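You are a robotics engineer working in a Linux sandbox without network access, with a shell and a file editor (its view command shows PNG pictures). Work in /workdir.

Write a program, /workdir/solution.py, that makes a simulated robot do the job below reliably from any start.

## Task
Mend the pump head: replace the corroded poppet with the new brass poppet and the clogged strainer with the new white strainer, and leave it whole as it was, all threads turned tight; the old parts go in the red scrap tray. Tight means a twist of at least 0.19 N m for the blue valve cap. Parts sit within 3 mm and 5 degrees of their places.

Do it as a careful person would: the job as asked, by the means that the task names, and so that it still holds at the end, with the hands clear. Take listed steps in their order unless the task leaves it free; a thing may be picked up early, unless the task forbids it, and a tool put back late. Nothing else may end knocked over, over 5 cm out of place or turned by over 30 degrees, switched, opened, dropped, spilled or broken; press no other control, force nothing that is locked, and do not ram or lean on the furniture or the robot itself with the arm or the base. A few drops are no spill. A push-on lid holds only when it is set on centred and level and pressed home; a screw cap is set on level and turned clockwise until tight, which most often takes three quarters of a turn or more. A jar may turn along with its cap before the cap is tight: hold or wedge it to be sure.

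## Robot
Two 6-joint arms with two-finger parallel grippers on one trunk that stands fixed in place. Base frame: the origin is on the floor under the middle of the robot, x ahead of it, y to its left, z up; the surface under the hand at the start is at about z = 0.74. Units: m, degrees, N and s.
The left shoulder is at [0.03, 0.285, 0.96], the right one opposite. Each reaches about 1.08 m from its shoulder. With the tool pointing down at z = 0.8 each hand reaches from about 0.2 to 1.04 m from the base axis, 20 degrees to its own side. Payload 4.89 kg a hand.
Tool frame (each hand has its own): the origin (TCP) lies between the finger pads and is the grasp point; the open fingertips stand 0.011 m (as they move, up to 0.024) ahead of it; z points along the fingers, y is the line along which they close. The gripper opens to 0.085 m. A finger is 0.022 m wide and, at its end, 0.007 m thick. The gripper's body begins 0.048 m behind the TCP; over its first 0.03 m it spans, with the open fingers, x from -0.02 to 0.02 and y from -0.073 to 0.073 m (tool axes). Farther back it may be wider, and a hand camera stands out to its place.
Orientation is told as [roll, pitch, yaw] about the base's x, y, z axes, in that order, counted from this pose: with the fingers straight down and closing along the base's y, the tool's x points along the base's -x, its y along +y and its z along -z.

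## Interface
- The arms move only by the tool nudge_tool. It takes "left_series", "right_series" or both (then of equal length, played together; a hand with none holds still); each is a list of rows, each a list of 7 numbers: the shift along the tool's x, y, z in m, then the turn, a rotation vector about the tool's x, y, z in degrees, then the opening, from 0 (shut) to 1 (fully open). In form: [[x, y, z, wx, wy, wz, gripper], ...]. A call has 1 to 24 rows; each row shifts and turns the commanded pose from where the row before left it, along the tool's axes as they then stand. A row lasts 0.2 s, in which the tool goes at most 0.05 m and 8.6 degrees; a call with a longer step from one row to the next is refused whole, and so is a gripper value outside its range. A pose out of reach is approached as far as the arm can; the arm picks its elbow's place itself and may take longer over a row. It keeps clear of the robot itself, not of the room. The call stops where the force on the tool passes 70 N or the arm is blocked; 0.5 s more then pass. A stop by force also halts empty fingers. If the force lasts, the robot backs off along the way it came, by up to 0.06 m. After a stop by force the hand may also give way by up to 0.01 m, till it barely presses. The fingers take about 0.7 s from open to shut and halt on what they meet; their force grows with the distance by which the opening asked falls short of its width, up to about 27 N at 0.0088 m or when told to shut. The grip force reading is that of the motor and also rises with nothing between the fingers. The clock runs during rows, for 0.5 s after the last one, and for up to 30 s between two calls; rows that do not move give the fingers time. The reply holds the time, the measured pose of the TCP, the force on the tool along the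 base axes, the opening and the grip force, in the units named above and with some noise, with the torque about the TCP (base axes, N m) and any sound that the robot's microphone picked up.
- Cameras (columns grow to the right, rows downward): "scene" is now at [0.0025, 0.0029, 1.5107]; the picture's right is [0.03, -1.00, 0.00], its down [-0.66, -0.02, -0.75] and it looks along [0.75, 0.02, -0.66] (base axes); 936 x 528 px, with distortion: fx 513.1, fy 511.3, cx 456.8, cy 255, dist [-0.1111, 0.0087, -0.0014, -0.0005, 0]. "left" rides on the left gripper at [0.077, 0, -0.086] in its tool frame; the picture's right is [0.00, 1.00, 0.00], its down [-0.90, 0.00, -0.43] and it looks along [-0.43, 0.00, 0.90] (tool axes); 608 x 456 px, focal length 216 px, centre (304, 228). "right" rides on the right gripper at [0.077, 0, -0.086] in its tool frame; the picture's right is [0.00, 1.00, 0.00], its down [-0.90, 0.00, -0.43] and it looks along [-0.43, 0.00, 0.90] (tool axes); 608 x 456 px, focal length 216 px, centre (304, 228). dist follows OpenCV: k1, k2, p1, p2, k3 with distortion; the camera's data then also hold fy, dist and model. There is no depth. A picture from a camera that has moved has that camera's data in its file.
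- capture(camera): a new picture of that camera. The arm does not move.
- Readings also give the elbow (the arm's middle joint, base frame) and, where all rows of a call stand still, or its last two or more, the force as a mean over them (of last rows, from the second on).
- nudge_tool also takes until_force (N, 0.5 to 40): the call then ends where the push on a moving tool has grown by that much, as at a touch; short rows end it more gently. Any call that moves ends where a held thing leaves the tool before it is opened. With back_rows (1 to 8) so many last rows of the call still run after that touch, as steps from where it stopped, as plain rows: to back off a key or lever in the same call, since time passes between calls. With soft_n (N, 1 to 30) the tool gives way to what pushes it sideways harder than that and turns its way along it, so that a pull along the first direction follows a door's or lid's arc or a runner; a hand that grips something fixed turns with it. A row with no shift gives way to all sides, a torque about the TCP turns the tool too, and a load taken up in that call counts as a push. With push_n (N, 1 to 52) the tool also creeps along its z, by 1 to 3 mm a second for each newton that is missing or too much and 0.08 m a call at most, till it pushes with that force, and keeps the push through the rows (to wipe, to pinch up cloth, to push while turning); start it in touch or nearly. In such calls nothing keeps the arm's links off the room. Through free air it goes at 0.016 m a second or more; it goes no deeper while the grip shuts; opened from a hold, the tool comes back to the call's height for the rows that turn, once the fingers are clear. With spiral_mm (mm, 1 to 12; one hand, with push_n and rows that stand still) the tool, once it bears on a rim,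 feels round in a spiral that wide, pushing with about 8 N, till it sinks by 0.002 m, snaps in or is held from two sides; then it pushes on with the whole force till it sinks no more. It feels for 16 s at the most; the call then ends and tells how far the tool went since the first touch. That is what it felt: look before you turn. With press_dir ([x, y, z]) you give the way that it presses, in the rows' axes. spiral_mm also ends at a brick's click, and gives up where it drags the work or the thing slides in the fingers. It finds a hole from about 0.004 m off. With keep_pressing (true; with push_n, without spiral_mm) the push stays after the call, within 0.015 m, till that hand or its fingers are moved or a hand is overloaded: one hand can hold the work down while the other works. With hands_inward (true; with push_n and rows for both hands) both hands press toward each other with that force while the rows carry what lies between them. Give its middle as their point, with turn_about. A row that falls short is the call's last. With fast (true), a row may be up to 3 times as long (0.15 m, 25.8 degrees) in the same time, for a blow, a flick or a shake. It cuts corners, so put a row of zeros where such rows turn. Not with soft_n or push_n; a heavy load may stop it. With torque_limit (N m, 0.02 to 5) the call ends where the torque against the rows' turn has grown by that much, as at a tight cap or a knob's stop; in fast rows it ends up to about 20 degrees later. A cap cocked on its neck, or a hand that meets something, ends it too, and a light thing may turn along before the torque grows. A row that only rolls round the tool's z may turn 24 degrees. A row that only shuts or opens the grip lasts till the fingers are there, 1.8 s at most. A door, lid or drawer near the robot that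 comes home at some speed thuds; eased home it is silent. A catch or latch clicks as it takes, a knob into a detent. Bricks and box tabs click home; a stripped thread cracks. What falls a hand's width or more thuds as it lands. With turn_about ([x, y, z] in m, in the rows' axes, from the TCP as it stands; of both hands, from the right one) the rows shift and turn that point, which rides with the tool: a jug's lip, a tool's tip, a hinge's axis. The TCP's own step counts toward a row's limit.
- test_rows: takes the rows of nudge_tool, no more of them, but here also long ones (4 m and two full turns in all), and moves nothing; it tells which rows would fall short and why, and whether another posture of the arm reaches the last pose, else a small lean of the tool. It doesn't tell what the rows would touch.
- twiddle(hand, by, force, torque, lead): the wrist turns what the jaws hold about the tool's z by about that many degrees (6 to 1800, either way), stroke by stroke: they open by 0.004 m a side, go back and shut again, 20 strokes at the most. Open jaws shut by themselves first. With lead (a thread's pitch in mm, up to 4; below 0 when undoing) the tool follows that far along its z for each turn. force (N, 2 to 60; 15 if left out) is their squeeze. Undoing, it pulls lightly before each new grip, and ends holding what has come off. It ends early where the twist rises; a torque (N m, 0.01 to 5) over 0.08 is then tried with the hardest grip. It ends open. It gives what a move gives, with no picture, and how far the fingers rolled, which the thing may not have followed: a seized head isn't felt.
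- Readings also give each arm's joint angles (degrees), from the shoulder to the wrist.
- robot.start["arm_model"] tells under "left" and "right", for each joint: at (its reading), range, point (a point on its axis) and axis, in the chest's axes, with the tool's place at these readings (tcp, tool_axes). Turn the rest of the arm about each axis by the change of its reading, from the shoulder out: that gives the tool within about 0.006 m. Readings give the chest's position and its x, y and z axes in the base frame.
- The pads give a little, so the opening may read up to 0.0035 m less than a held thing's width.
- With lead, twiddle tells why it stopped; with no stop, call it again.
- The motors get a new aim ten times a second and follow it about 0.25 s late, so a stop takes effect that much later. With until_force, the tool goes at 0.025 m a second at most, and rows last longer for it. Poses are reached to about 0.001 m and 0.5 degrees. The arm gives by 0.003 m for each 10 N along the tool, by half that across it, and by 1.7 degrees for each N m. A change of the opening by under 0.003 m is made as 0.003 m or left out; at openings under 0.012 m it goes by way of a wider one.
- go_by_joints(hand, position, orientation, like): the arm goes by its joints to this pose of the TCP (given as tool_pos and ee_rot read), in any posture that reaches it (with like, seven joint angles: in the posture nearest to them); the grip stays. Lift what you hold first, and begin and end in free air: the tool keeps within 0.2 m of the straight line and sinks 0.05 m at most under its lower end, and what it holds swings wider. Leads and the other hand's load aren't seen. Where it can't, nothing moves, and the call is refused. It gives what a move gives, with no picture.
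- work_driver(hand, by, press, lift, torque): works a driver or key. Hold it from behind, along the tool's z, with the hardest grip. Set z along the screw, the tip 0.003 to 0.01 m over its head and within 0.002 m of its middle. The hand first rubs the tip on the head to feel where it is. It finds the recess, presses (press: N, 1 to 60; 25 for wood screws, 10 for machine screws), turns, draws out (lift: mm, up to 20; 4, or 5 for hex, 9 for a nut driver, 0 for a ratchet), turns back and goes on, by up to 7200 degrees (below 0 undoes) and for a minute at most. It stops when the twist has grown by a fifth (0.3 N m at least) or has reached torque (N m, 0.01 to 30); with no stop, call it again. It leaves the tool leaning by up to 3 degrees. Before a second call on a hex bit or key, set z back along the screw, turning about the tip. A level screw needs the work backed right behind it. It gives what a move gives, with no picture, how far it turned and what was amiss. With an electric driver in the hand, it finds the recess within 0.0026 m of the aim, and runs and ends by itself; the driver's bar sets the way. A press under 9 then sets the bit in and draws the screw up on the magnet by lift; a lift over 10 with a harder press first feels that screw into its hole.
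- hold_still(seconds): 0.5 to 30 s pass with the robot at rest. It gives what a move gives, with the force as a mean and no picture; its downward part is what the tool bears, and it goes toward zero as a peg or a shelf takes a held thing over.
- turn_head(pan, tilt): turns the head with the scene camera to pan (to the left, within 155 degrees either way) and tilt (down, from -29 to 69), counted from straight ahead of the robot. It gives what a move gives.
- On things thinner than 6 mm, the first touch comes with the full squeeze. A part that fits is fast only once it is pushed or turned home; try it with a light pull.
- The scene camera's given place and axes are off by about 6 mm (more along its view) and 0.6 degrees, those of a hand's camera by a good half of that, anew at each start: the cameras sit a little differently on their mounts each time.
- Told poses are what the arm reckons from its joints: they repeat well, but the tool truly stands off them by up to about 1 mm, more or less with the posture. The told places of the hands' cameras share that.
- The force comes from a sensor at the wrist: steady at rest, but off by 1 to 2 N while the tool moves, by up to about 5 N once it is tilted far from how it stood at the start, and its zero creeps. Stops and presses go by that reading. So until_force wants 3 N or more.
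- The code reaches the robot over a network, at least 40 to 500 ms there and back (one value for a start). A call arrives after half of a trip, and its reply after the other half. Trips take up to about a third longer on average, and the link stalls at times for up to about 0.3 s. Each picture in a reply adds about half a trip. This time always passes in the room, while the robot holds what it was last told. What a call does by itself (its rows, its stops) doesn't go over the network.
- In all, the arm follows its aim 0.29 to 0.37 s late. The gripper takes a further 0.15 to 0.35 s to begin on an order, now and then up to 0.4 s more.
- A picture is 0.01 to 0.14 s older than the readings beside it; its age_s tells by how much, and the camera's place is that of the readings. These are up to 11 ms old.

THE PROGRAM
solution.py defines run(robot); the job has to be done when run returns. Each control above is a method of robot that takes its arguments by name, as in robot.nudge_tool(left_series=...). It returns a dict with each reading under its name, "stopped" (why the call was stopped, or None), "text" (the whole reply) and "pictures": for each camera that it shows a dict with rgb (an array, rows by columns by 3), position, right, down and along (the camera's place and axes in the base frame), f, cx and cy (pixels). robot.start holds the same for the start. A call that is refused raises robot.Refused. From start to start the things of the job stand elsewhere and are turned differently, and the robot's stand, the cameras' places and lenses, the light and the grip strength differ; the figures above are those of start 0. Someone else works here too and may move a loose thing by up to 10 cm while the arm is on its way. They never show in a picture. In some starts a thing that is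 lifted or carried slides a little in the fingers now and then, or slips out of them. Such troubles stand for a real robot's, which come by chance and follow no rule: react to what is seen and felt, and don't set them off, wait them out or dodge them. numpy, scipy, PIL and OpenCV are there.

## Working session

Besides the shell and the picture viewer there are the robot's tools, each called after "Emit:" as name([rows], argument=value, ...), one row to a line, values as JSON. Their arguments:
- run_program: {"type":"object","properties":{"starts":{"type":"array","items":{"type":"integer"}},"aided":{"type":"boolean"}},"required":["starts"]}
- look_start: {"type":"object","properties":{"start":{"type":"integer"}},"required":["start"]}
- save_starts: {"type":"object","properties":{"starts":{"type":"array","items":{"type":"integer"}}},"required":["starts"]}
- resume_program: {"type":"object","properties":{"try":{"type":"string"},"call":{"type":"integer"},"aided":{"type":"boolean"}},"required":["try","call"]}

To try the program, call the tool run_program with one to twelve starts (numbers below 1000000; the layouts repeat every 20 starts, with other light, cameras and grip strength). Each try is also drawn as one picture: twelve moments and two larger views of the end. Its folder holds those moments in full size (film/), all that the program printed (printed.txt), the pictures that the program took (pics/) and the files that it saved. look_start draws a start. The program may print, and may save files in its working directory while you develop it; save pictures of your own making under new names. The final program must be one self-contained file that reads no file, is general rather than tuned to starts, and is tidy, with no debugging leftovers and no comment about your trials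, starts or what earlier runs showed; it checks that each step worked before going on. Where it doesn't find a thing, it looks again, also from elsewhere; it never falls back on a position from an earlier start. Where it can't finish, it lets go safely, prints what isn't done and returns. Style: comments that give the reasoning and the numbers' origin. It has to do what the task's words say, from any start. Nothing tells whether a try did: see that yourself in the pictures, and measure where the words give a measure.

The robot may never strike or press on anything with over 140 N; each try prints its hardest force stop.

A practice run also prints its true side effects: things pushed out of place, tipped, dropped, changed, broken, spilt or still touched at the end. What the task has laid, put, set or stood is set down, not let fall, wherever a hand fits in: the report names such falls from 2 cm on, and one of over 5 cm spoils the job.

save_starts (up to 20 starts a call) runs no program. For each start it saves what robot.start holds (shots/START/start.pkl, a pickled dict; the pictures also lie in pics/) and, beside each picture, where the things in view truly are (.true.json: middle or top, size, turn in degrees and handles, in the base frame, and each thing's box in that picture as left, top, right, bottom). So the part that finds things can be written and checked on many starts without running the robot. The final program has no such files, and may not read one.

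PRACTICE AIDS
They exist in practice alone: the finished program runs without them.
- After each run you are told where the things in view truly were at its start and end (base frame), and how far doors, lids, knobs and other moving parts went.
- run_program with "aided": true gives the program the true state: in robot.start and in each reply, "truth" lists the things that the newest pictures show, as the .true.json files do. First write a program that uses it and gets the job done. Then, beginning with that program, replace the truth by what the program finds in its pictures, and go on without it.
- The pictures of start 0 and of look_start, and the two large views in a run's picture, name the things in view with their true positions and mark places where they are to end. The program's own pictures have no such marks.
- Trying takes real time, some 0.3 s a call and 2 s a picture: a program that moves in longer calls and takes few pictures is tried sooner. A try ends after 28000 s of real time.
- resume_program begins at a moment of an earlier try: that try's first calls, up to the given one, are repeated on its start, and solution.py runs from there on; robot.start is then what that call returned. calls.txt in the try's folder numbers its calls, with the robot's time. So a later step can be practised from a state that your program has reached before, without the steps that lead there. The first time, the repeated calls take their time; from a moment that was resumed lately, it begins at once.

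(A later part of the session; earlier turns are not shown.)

```bash
cd /workdir/runs; cut -c1-260 014_start1/log.txt | head -150
```

```text
1 2.6 r x9 [0.4999, -0.4199, 0.9994] [0.1, 0.0, 0.0] F[0.9, 0.3, -0.3] Tz 0.0 op 0.0851  [go<park<find_cameras<survey] 
2 4.0 r x3 [0.4999, -0.4199, 0.9997] [0.0, 0.0, 25.1] F[0.5, -0.6, 0.4] Tz 0.0 op 0.0851  [roll_to<find_cameras<survey] 
3 0.0 SHOT#0 right [picture<find_cameras<survey]
4 6.0 r x4 [0.4999, -0.4198, 0.9997] [0.0, 0.0, -25.1] F[-0.1, 0.0, -0.3] Tz 0.01 op 0.0851  [roll_to<find_cameras<survey] 
5 0.0 SHOT#1 right [picture<find_cameras<survey]
6 7.9 r x3 [0.4999, -0.4198, 0.9998] [0.0, -0.1, 0.1] F[0.0, -0.2, -0.4] Tz 0.0 op 0.0851  [roll_to<find_cameras<survey] 
7 0.0 SHOT#2 right [picture<find_cameras<survey]
8 10.5 l x7 [0.4993, 0.4206, 1.0001] [-0.1, 0.0, 0.0] F[0.0, -0.5, -0.4] Tz -0.05 op 0.0851  [go<park<find_cameras<survey] 
9 11.9 l x3 [0.4993, 0.4205, 1.0001] [0.0, 0.0, 24.9] F[0.0, -0.6, -0.1] Tz -0.04 op 0.0851  [roll_to<find_cameras<survey] 
10 0.0 SHOT#3 left [picture<find_cameras<survey]
11 13.9 l x4 [0.4994, 0.4205, 1.0002] [-0.1, 0.0, -25.0] F[0.3, -0.5, 0.1] Tz -0.02 op 0.0851  [roll_to<find_cameras<survey] 
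12 0.0 SHOT#4 left [picture<find_cameras<survey]
13 15.7 l x3 [0.4994, 0.4204, 1.0002] [0.0, 0.0, -0.1] F[-0.1, -0.6, -0.4] Tz -0.02 op 0.0851  [roll_to<find_cameras<survey] 
14 0.0 SHOT#5 left [picture<find_cameras<survey]
15 0.0 SHOT#6 scene [head_views<find_pump<survey]
     find valve cap 0.88 [0.8523 0.095  0.856  0.     0.    ] err [12.3 -5. ] tilt 0 cpu 0.6
     find leaflet 0.87 [  1.2139   0.1365   0.74   -12.2661   0.    ]  cpu 0.6
     find scrap tray 1.03 [ 0.8852 -0.1746  0.74    0.1659  0.    ]  cpu 0.8
     find brass poppet 0.47 [0.8847 0.2536 0.74   0.     0.    ] err [11.7 -5.4] tilt 0 cpu 5.8
     find white strainer 1.09 [0.775  0.2477 0.74   0.     0.    ] err [ 9.  -6.3] tilt 0 cpu 3.3
16 32.5 l x19 [0.7915, 0.0943, 0.9997] [0.0, 0.0, -0.2] F[-0.2, -0.5, 0.2] Tz -0.01 op 0.0851  [go<cross<travel<find_pump<survey] 
17 0.0 SHOT#7 left [picture<look<find_pump<survey]
     find valve cap 1.05 [0.8403 0.0998 0.856  0.     0.    ] err [ 0.3 -0.2] tilt 0 cpu 0.2
18 37.7 l x19 [0.84, 0.0986, 0.935] [-0.2, 0.0, -120.1] F[-0.6, -0.3, -0.3] Tz -0.01 op 0.0851  [go<cross<travel<find_pump<survey] 
19 0.0 SHOT#8 left [picture<look<find_pump<survey]
     find valve cap 1.01 [0.8404 0.1003 0.856  0.     0.    ] err [0.4 0.3] tilt 0 cpu 0.1
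20 43.9 l x24 [0.8398, 0.0989, 0.9354] [0.0, 0.0, 44.6] F[0.0, -0.5, 0.5] Tz -0.03 op 0.0851  [go<cross<travel<find_pump<survey] 
21 47.1 l x12 [0.8398, 0.0988, 0.9352] [0.1, -0.1, 120.2] F[0.1, 0.0, 0.0] Tz -0.01 op 0.0851  [go<cross<travel<find_pump<survey] 
22 0.0 SHOT#9 left [picture<look<find_pump<survey]
     find valve cap 0.94 [0.8397 0.0994 0.856  0.     0.    ] err [-0.3 -0.6] tilt 0 cpu 0.2
23 52.2 l x19 [0.8394, 0.0986, 0.9356] [-0.1, 0.0, 0.0] F[0.4, -0.1, 0.0] Tz -0.02 op 0.0851  [go<cross<travel<find_pump<survey] 
24 0.0 SHOT#10 left [picture<look<find_pump<survey]
     find valve cap 0.88 [0.8398 0.1011 0.856  0.     0.    ] err [-0.2  1.1] tilt 0 cpu 0.1
25 53.9 l x2 [0.8391, 0.0997, 0.9449] [-0.1, 0.0, 0.1] F[0.2, -0.3, -0.2] Tz -0.04 op 0.0851  [go<cross<travel<feel_top<find_pump] 
26 55.9 l x1 [0.839, 0.0997, 0.945] [-0.1, 0.0, 0.1] F[0.2, -0.4, -0.1] Tz -0.03 op 0.0  [grip<feel_top<find_pump<survey] 
27 57.1 l x2 [0.8399, 0.0999, 0.945] [-0.1, 0.0, 0.1] F[-0.1, -0.5, -0.5] Tz -0.02 op 0.0  [go<settle<feel_top<find_pump<survey] 
28 59.5 l x10 [0.8398, 0.1004, 0.9288] [-0.1, 0.0, 0.1] F[0.1, -0.4, 0.5] Tz 0.0 op 0.0 {'until_force': 4.0} [go<rise<feel_down<feel_top<find_pump] ["stopped in row 9 (left hand): the force on the tool changed by as much as was asked; the commanded pose now li
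29 60.9 l x3 [0.8398, 0.1004, 0.9447] [-0.1, 0.0, 0.1] F[0.2, 0.0, -0.2] Tz -0.03 op 0.0  [go<rise<feel_top<find_pump<survey] 
30 65.9 l x21 [0.5006, 0.4201, 0.9999] [-0.1, -0.1, 0.1] F[0.2, -0.3, -0.4] Tz -0.02 op 0.0  [go<cross<park<travel<view_over] 
31 70.7 r x20 [0.8855, -0.174, 0.9387] [0.0, 0.0, 0.1] F[0.0, 0.4, -0.4] Tz 0.0 op 0.0851  [go<cross<travel<view_over<views] 
32 0.0 SHOT#11 right [picture<look<view_over<views<search]
     find scrap tray 0.84 [ 0.8688 -0.1726  0.74    0.3813  0.    ]  cpu 0.4
33 76.2 r x20 [0.5004, -0.4196, 0.9997] [0.0, -0.1, 0.1] F[0.3, 1.0, -0.2] Tz 0.0 op 0.0851  [go<cross<park<travel<view_over] 
34 80.6 l x18 [0.8842, 0.2523, 0.9405] [0.2, -0.1, -0.2] F[-0.1, -0.3, -0.4] Tz -0.04 op 0.0851  [go<cross<travel<view_over<views] 
35 0.0 SHOT#12 left [picture<look<view_over<views<search]
     find brass poppet 0.78 [0.8745 0.2589 0.74   0.     0.    ] err [ 1.5 -0.1] tilt 0 cpu 3.1
36 86.1 l x6 [0.775, 0.2462, 0.9403] [0.2, -0.2, -0.2] F[0.5, -0.2, 0.1] Tz -0.02 op 0.0851  [go<cross<travel<view_over<views] 
37 0.0 SHOT#13 left [picture<look<view_over<views<search]
     find white strainer 1.27 [0.7668 0.2538 0.74   0.     0.    ] err [ 0.8 -0.2] tilt 0 cpu 2.0
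Done: find the pump and the parts.
38 90.9 l x8 [0.8391, 0.0985, 0.9493] [0.2, -0.1, -0.2] F[-0.8, -0.6, -0.4] Tz -0.03 op 0.0821  [go<cross<travel<over_pump<unscrew] 
39 92.1 l x2 [0.84, 0.1007, 0.9491] [0.2, -0.1, -0.2] F[-0.7, -0.4, -0.4] Tz -0.01 op 0.0821  [go<settle<over_pump<unscrew<open_pump] 
40 95.2 l x8 [0.8398, 0.1007, 0.8952] [0.2, -0.1, -0.2] F[0.1, -0.4, 0.0] Tz 0.0 op 0.0821 {'until_force': 6} [go<rise<over_pump<unscrew<open_pump] 
41 97.6 l x8 [0.8402, 0.1008, 0.8954] [0.0, 0.0, -140.3] F[0.1, 0.1, -0.3] Tz -0.01 op 0.0821  [roll_to<stroke<unscrew<open_pump] 
42 98.8 l x2 [0.8402, 0.1008, 0.8953] [0.0, 0.0, -140.2] F[0.2, -0.2, -0.3] Tz -0.01 op 0.0821  [go<settle<stroke<unscrew<open_pump] 
43 101.0 l x1 [0.8403, 0.1006, 0.8955] [0.1, 0.0, -140.2] F[0.2, -0.1, 2.4] Tz -0.01 op 0.0576  [grip<stroke<unscrew<open_pump] 
44 106.6 l x24 [0.8404, 0.0997, 0.8971] [0.2, 0.0, 138.2] F[1.2, -2.2, -0.8] Tz -0.05 op 0.0576 {'torque_limit': 1.5} [roll_to<stroke<unscrew<open_pump] 
45 107.8 l x2 [0.8405, 0.0998, 0.8972] [0.2, 0.0, 149.8] F[0.6, -2.9, -0.3] Tz -0.04 op 0.0576 {'torque_limit': 1.5} [roll_to<stroke<unscrew<open_pump] 
46 109.4 l x1 [0.8405, 0.1006, 0.8971] [0.2, 0.0, 149.8] F[-0.1, -0.6, 0.1] Tz 0.0 op 0.0821  [grip<stroke<unscrew<open_pump] 
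47 113.2 l x15 [0.8404, 0.1003, 0.8971] [-0.1, -0.1, -140.3] F[0.0, -0.4, -0.4] Tz -0.01 op 0.0821  [roll_to<stroke<unscrew<open_pump] 
48 114.3 l x2 [0.8404, 0.1005, 0.8954] [-0.1, -0.1, -140.2] F[-0.2, -0.3, -0.2] Tz 0.0 op 0.0821  [go<settle<stroke<unscrew<open_pump] 
49 115.5 l x2 [0.8404, 0.1004, 0.8944] [-0.1, -0.1, -140.2] F[-0.2, 0.0, -0.3] Tz 0.01 op 0.0821  [go<settle<stroke<unscrew<open_pump] 
50 117.7 l x1 [0.8404, 0.1004, 0.8945] [-0.1, -0.1, -140.3] F[0.1, 0.0, -0.4] Tz -0.01 op 0.058  [grip<stroke<unscrew<open_pump] 
51 123.3 l x24 [0.8404, 0.0996, 0.8959] [-0.1, 0.0, 138.6] F[1.1, -2.5, -1.2] Tz -0.06 op 0.058 {'torque_limit': 1.5} [roll_to<stroke<unscrew<open_pump] 
52 124.5 l x2 [0.8405, 0.0997, 0.896] [-0.2, 0.0, 149.9] F[0.2, -3.5, -1.4] Tz -0.07 op 0.058 {'torque_limit': 1.5} [roll_to<stroke<unscrew<open_pump] 
53 125.9 l x1 [0.8404, 0.1009, 0.897] [-0.2, 0.0, 150.0] F[0.1, -0.3, -0.4] Tz -0.03 op 0.0821  [grip<stroke<unscrew<open_pump] 
54 129.7 l x15 [0.8402, 0.1007, 0.8969] [-0.2, 0.0, -140.1] F[-0.1, -0.1, 0.0] Tz 0.01 op 0.0821  [roll_to<stroke<unscrew<open_pump] 
55 130.9 l x2 [0.8402, 0.1004, 0.8951] [-0.2, 0.0, -140.0] F[0.0, -0.1, -0.1] Tz -0.02 op 0.0821  [go<settle<stroke<unscrew<open_pump] 
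56 132.9 l x1 [0.8403, 0.1002, 0.8954] [-0.1, 0.0, -140.0] F[-0.3, -0.4, -0.1] Tz 0.0 op 0.058  [grip<stroke<unscrew<open_pump] 
57 138.6 l x24 [0.8403, 0.0997, 0.8968] [-0.1, 0.0, 138.3] F[1.0, -2.9, -2.3] Tz -0.06 op 0.058 {'torque_limit': 1.5} [roll_to<stroke<unscrew<open_pump] 
58 139.7 l x2 [0.8404, 0.0998, 0.8969] [-0.2, 0.0, 150.2] F[0.7, -3.3, -2.1] Tz -0.05 op 0.058 {'torque_limit': 1.5} [roll_to<stroke<unscrew<open_pump] 
59 141.3 l x1 [0.8404, 0.1006, 0.8974] [-0.2, 0.0, 149.7] F[0.0, -0.4, -0.1] Tz -0.02 op 0.0821  [grip<stroke<unscrew<open_pump] 
60 145.1 l x15 [0.8403, 0.1003, 0.8973] [0.0, 0.0, -140.3] F[-0.2, -0.4, -0.1] Tz -0.02 op 0.0821  [roll_to<stroke<unscrew<open_pump] 
61 146.3 l x2 [0.8401, 0.1, 0.8954] [0.0, 0.0, -140.2] F[0.0, -0.2, -0.5] Tz -0.03 op 0.0821  [go<settle<stroke<unscrew<open_pump] 
62 147.5 l x2 [0.8402, 0.1008, 0.8944] [0.0, 0.0, -140.2] F[0.2, -0.2, -0.4] Tz -0.01 op 0.0821  [go<settle<stroke<unscrew<open_pump] 
63 149.7 l x1 [0.8405, 0.1004, 0.8948] [0.1, 0.0, -140.2] F[0.2, 0.0, 0.0] Tz -0.01 op 0.058  [grip<stroke<unscrew<open_pump] 
64 155.3 l x24 [0.8406, 0.0998, 0.8968] [0.0, 0.1, 138.7] F[0.0, -3.2, -0.7] Tz -0.03 op 0.058 {'torque_limit': 1.5} [roll_to<stroke<unscrew<open_pump] 
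65 156.4 l x2 [0.8406, 0.1, 0.8966] [0.2, 0.3, 150.1] F[0.1, -3.5, -0.5] Tz -0.01 op 0.058 {'torque_limit': 1.5} [roll_to<stroke<unscrew<open_pump] 
66 157.8 l x1 [0.8404, 0.101, 0.8964] [-0.3, 0.0, 150.1] F[-0.3, -0.6, -0.3] Tz 0.03 op 0.0821  [grip<stroke<unscrew<open_pump] 
67 159.4 l x4 [0.8405, 0.1007, 0.9363] [-0.3, 0.0, 150.1] F[-0.2, -0.2, 0.1] Tz -0.01 op 0.0821  [go<rise<unscrew<open_pump] 
68 164.8 l x23 [0.8405, 0.1001, 0.9521] [-0.2, -0.1, 0.0] F[-0.3, -0.3, -0.3] Tz -0.01 op 0.0821  [go<cross<travel<feel_top<seated] 
69 166.6 l x1 [0.8404, 0.1006, 0.9521] [0.2, -0.1, 0.1] F[-0.3, -0.4, -0.1] Tz 0.01 op 0.0  [grip<feel_top<seated<unscrew<open_pump] 
70 167.8 l x2 [0.8403, 0.1005, 0.9509] [0.2, -0.1, 0.1] F[-0.2, -0.5, -0.4] Tz -0.01 op 0.0  [go<settle<feel_top<seated<unscrew] 
71 170.1 l x10 [0.84, 0.1007, 0.9345] [0.1, -0.1, 0.1] F[-0.1, -0.8, 1.0] Tz 0.01 op 0.0 {'until_force': 4.0} [go<rise<feel_down<feel_top<seated] ["stopped in row 8 (left hand): the force on the tool changed by as much as was asked; the commanded pose now lies
72 171.5 l x3 [0.8401, 0.1005, 0.951] [0.1, -0.1, 0.1] F[-0.3, -0.3, -0.6] Tz -0.01 op 0.0  [go<rise<feel_top<seated<unscrew] 
73 173.3 l x2 [0.8402, 0.1003, 0.9491] [0.1, 0.2, -0.3] F[-0.1, -0.3, 0.1] Tz -0.03 op 0.0824  [go<cross<travel<over_pump<take_from_pump] 
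74 176.4 l x8 [0.8401, 0.1002, 0.8981] [0.1, 0.2, -0.3] F[-0.2, -0.4, 0.0] Tz -0.03 op 0.0824 {'until_force': 6} [go<rise<over_pump<take_from_pump<carry] 
75 178.0 l x1 [0.8401, 0.1002, 0.8982] [0.2, 0.2, -0.3] F[-0.3, -0.1, 0.4] Tz -0.02 op 0.0572  [grip<close_on<take_from_pump<carry<open_pump] 
76 181.3 l x13 [0.8399, 0.1, 0.9578] [0.1, 0.2, -0.3] F[-0.1, -0.3, -0.9] Tz -0.01 op 0.0572 {'until_force': 12} [go<rise<lift_out<take_from_pump<carry] 
77 184.8 l x11 [0.6899, 0.1008, 0.8369] [0.1, 0.2, -0.3] F[-0.2, -0.1, -0.5] Tz 0.0 op 0.0572  [go<cross<travel<set_down<carry] 
78 0.0 SHOT#14 left [picture<look<set_down<carry<open_pump]
     find white strainer 0.92 [0.7661 0.2524 0.74   0.     0.    ] err [ 0.1 -1.6] tilt 0 cpu 0.4
79 187.8 l x5 [0.6904, 0.1008, 0.8053] [0.1, 0.2, -0.3] F[-0.2, -0.6, -0.9] Tz 0.0 op 0.0572 {'until_force': 4.0} [go<set_down<carry<open_pump] 
80 191.1 l x15 [0.6902, 0.1007, 0.7761] [0.1, 0.2, -0.3] F[-0.6, -0.8, 0.9] Tz -0.02 op 0.0572 {'until_force': 4.0} [go<rise<feel_down<set_down<carry] ["stopped in row 13 (left hand): the force on the tool changed by as much as was asked; the commanded pose no
81 192.7 l x1 [0.6902, 0.1008, 0.7761] [0.1, 0.2, -0.3] F[0.0, -0.3, 0.3] Tz -0.02 op 0.0815  [grip<release<set_down<carry<open_pump] 
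82 194.4 l x5 [0.6897, 0.1006, 0.8262] [0.1, 0.2, -0.3] F[0.1, -0.6, -0.3] Tz -0.02 op 0.0815  [go<release<set_down<carry<open_pump] 
83 0.0 SHOT#15 left [picture<look<set_down<carry<open_pump]
     find valve cap 1.01 [0.6909 0.1008 0.74   0.     0.    ] err [ 0.9 -0.2] tilt 0 cpu 0.4
Done: take off the cap.
84 198.0 l x10 [0.839, 0.1011, 0.937] [-0.3, -0.2, 0.2] F[-0.3, -0.5, 0.0] Tz 0.0 op 0.0648  [go<cross<travel<over_pump<take_from_pump] 
85 199.2 l x2 [0.8403, 0.0998, 0.9373] [-0.3, -0.3, 0.2] F[-0.1, -0.8, -0.1] Tz -0.02 op 0.0648  [go<settle<over_pump<take_from_pump<carry] 
86 202.0 l x7 [0.8404, 0.0998, 0.8922] [-0.3, -0.2, 0.2] F[0.0, -0.5, -0.3] Tz -0.02 op 0.0644 {'until_force': 6} [go<rise<over_pump<take_from_pump<carry] 
87 204.2 l x1 [0.8404, 0.0998, 0.8923] [-0.3, -0.3, 0.2] F[-0.1, -0.4, -0.3] Tz -0.02 op 0.04  [grip<close_on<take_from_pump<carry] 
88 207.8 l x14 [0.8404, 0.0998, 0.9574] [-0.3, -0.2, 0.2] F[-0.2, -0.3, -0.8] Tz -0.02 op 0.04 {'until_force': 12} [go<rise<lift_out<take_from_pump<carry] 
89 211.9 l x15 [0.7318, -0.1802, 0.8418] [-0.3, -0.3, 0.2] F[0.1, -0.4, -0.4] Tz 0.01 op 0.04  [go<cross<travel<set_down<carry] 
90 0.0 SHOT#16 left [picture<look<set_down<carry]
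     find scrap tray 0.27 [ 0.8734 -0.2052  0.74    6.7502  0.    ]  cpu 0.2
91 214.9 l x5 [0.7323, -0.1798, 0.81] [-0.3, -0.3, 0.2] F[-0.1, -0.6, -0.1] Tz 0.0 op 0.04 {'until_force': 4.0} [go<set_down<carry] 
92 218.1 l x15 [0.7323, -0.1799, 0.78] [-0.3, -0.3, 0.2] F[-0.2, -0.6, 0.8] Tz -0.01 op 0.04 {'until_force': 4.0} [go<rise<feel_down<set_down<carry] ["stopped in row 13 (left hand): the force on the tool changed by as much as was asked; the commanded pose now 
93 219.5 l x1 [0.7323, -0.1799, 0.78] [-0.3, -0.2, 0.2] F[-0.4, -0.6, -0.3] Tz -0.01 op 0.0641  [grip<release<set_down<carry] 
94 221.3 l x5 [0.7323, -0.18, 0.8302] [-0.3, -0.2, 0.2] F[0.0, -0.6, -0.3] Tz -0.01 op 0.0641  [go<release<set_down<carry] 
95 0.0 SHOT#17 left [picture<look<set_down<carry]
     find clogged strainer 1.22 [ 0.7319 -0.1804  0.74    0.      0.    ] err [-0.1 -0.4] tilt 0 cpu 0.4
96 227.8 l x24 [0.5273, 0.3517, 0.983] [0.1, -0.3, 0.2] F[-0.7, -0.8, -0.1] Tz 0.0 op 0.0641  [go<cross<park<travel<take_from_bench] 
97 229.4 l x4 [0.5021, 0.4181, 1.0023] [0.0, 0.2, -0.3] F[0.5, -0.7, -0.3] Tz 0.0 op 0.0641  [go<cross<park<travel<take_from_bench] 
98 233.4 r x16 [0.7324, -0.1791, 0.8392] [0.0, 0.0, 0.1] F[0.1, 0.9, -0.3] Tz 0.0 op 0.0644  [go<cross<travel<take_from_bench<carry] 
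99 0.0 SHOT#18 right [picture<look<still_there<take_from_bench<carry]
     find clogged strainer 1.16 [ 0.7312 -0.1802  0.74    0.      0.    ] err [-0.8 -0.2] tilt 0 cpu 0.4
100 235.3 r x2 [0.7324, -0.1793, 0.8242] [0.0, 0.0, 0.1] F[-0.6, 0.8, 0.1] Tz 0.01 op 0.0641  [go<take_from_bench<carry] 
101 236.5 r x2 [0.7314, -0.1803, 0.8253] [0.0, 0.0, 0.1] F[-0.6, 0.6, -0.3] Tz 0.01 op 0.0644  [go<settle<take_from_bench<carry] 
102 239.3 r x7 [0.7312, -0.1799, 0.7801] [0.0, -0.1, 0.1] F[-0.1, 0.3, -0.1] Tz 0.0 op 0.0641 {'until_force': 6} [go<take_from_bench<carry] 
103 0.0 SHOT#19 right [picture<look<still_there<take_from_bench<carry]
     find clogged strainer 1.06 [ 0.7309 -0.1799  0.74    0.      0.    ] err [-1.1  0.1] tilt 0 cpu 0.4
104 242.0 r x1 [0.7312, -0.1799, 0.7802] [0.0, -0.1, 0.1] F[-0.3, 0.3, 0.0] Tz 0.0 op 0.04  [grip<close_on<take_from_bench<carry] 
105 243.6 r x4 [0.7306, -0.1801, 0.8202] [0.0, 0.0, 0.1] F[-0.4, 0.6, -1.2] Tz -0.01 op 0.04  [go<rise<take_from_bench<carry] 
106 245.8 r x7 [0.868, -0.1876, 0.8441] [0.0, -0.1, 0.5] F[-0.3, 0.7, -1.0] Tz 0.0 op 0.04  [go<cross<travel<set_down<carry] 
107 0.0 SHOT#20 right [picture<look<set_down<carry]
     find scrap tray 0.49 [ 0.8696 -0.171   0.74    0.4844  0.    ]  cpu 0.2
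108 248.6 r x5 [0.8681, -0.1875, 0.8122] [0.0, -0.1, 0.5] F[-0.3, 0.3, -0.9] Tz 0.02 op 0.04 {'until_force': 4.0} [go<set_down<carry] 
109 251.7 r x15 [0.8686, -0.1876, 0.7842] [0.0, -0.1, 0.5] F[-0.8, 0.4, 0.7] Tz 0.0 op 0.04 {'until_force': 4.0} [go<rise<feel_down<set_down<carry] ["stopped in row 12 (right hand): the force on the tool changed by as much as was asked; the commanded pose now 
110 253.1 r x1 [0.8686, -0.1876, 0.7842] [0.0, -0.1, 0.5] F[-0.9, 0.5, 0.2] Tz 0.01 op 0.0641  [grip<release<set_down<carry] 
111 254.8 r x5 [0.868, -0.1875, 0.8348] [0.0, -0.2, 0.5] F[-0.1, 0.3, -1.3] Tz -0.01 op 0.0641  [go<release<set_down<carry] 
112 0.0 SHOT#21 right [picture<look<set_down<carry]
     find clogged strainer 0.58 [  0.8856  -0.188    0.74   -77.1312  90.    ] err [16.6  0. ] tilt 0 cpu 0.5
Done: scrap the clogged strainer.
113 260.5 r x20 [0.4992, -0.4188, 1.0008] [0.1, -0.1, 0.0] F[0.5, 0.2, -1.0] Tz 0.01 op 0.0641  [go<cross<park<travel<over_pump] 
114 265.3 l x20 [0.84, 0.0971, 0.9314] [0.1, 0.3, -0.3] F[-0.4, -0.5, 0.0] Tz -0.02 op 0.0432  [go<cross<travel<over_pump<take_from_pump] 
115 266.5 l x2 [0.8398, 0.0997, 0.9325] [0.1, 0.2, -0.3] F[-0.5, -0.5, 0.0] Tz -0.03 op 0.0432  [go<settle<over_pump<take_from_pump<carry] 
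116 267.7 l x2 [0.8396, 0.1011, 0.9313] [0.1, 0.2, -0.3] F[-0.2, -0.7, -0.2] Tz -0.03 op 0.0432  [go<settle<over_pump<take_from_pump<carry] 
117 268.8 l x2 [0.8399, 0.0997, 0.9311] [0.1, 0.3, -0.3] F[-0.2, -0.8, 0.2] Tz -0.01 op 0.0432  [go<settle<over_pump<take_from_pump<carry] 
118 271.4 l x6 [0.8398, 0.0998, 0.8927] [0.1, 0.2, -0.3] F[-0.2, -0.8, 0.3] Tz 0.0 op 0.0432 {'until_force': 6} [go<rise<over_pump<take_from_pump<carry] 
119 273.6 l x1 [0.8398, 0.0997, 0.8928] [0.1, 0.2, -0.3] F[-0.2, -0.6, 0.4] Tz 0.01 op 0.0187  [grip<close_on<take_from_pump<carry] 
120 276.8 l x12 [0.8397, 0.1, 0.9442] [0.1, 0.2, -0.3] F[0.1, -0.1, -0.8] Tz -0.04 op 0.0187 {'until_force': 12} [go<rise<lift_out<take_from_pump<carry] 
121 280.1 l x11 [0.7085, 0.0012, 0.8308] [0.1, 0.2, -0.3] F[0.4, -0.6, -0.2] Tz -0.03 op 0.0187  [go<cross<travel<set_down<carry] 
122 0.0 SHOT#22 left [picture<look<set_down<carry]
     find valve cap 1.06 [0.6914 0.1001 0.74   0.     0.    ] err [ 1.4 -0.9] tilt 0 cpu 0.4
123 283.1 l x5 [0.7085, 0.0013, 0.7992] [0.1, 0.2, -0.3] F[-0.4, -0.6, -0.2] Tz -0.01 op 0.0187 {'until_force': 4.0} [go<set_down<carry] 
124 286.3 l x15 [0.7084, 0.0014, 0.7704] [0.1, 0.2, -0.3] F[-0.6, -0.4, 1.0] Tz -0.02 op 0.0187 {'until_force': 4.0} [go<rise<feel_down<set_down<carry] ["stopped in row 13 (left hand): the force on the tool changed by as much as was asked; the commanded pose n
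125 287.7 l x1 [0.7084, 0.0015, 0.7704] [0.1, 0.2, -0.3] F[-0.5, -0.5, 0.1] Tz -0.02 op 0.0428  [grip<release<set_down<carry] 
126 289.5 l x5 [0.7087, 0.0014, 0.8206] [0.1, 0.2, -0.3] F[0.2, -0.2, -0.3] Tz 0.0 op 0.0428  [go<release<set_down<carry] 
```

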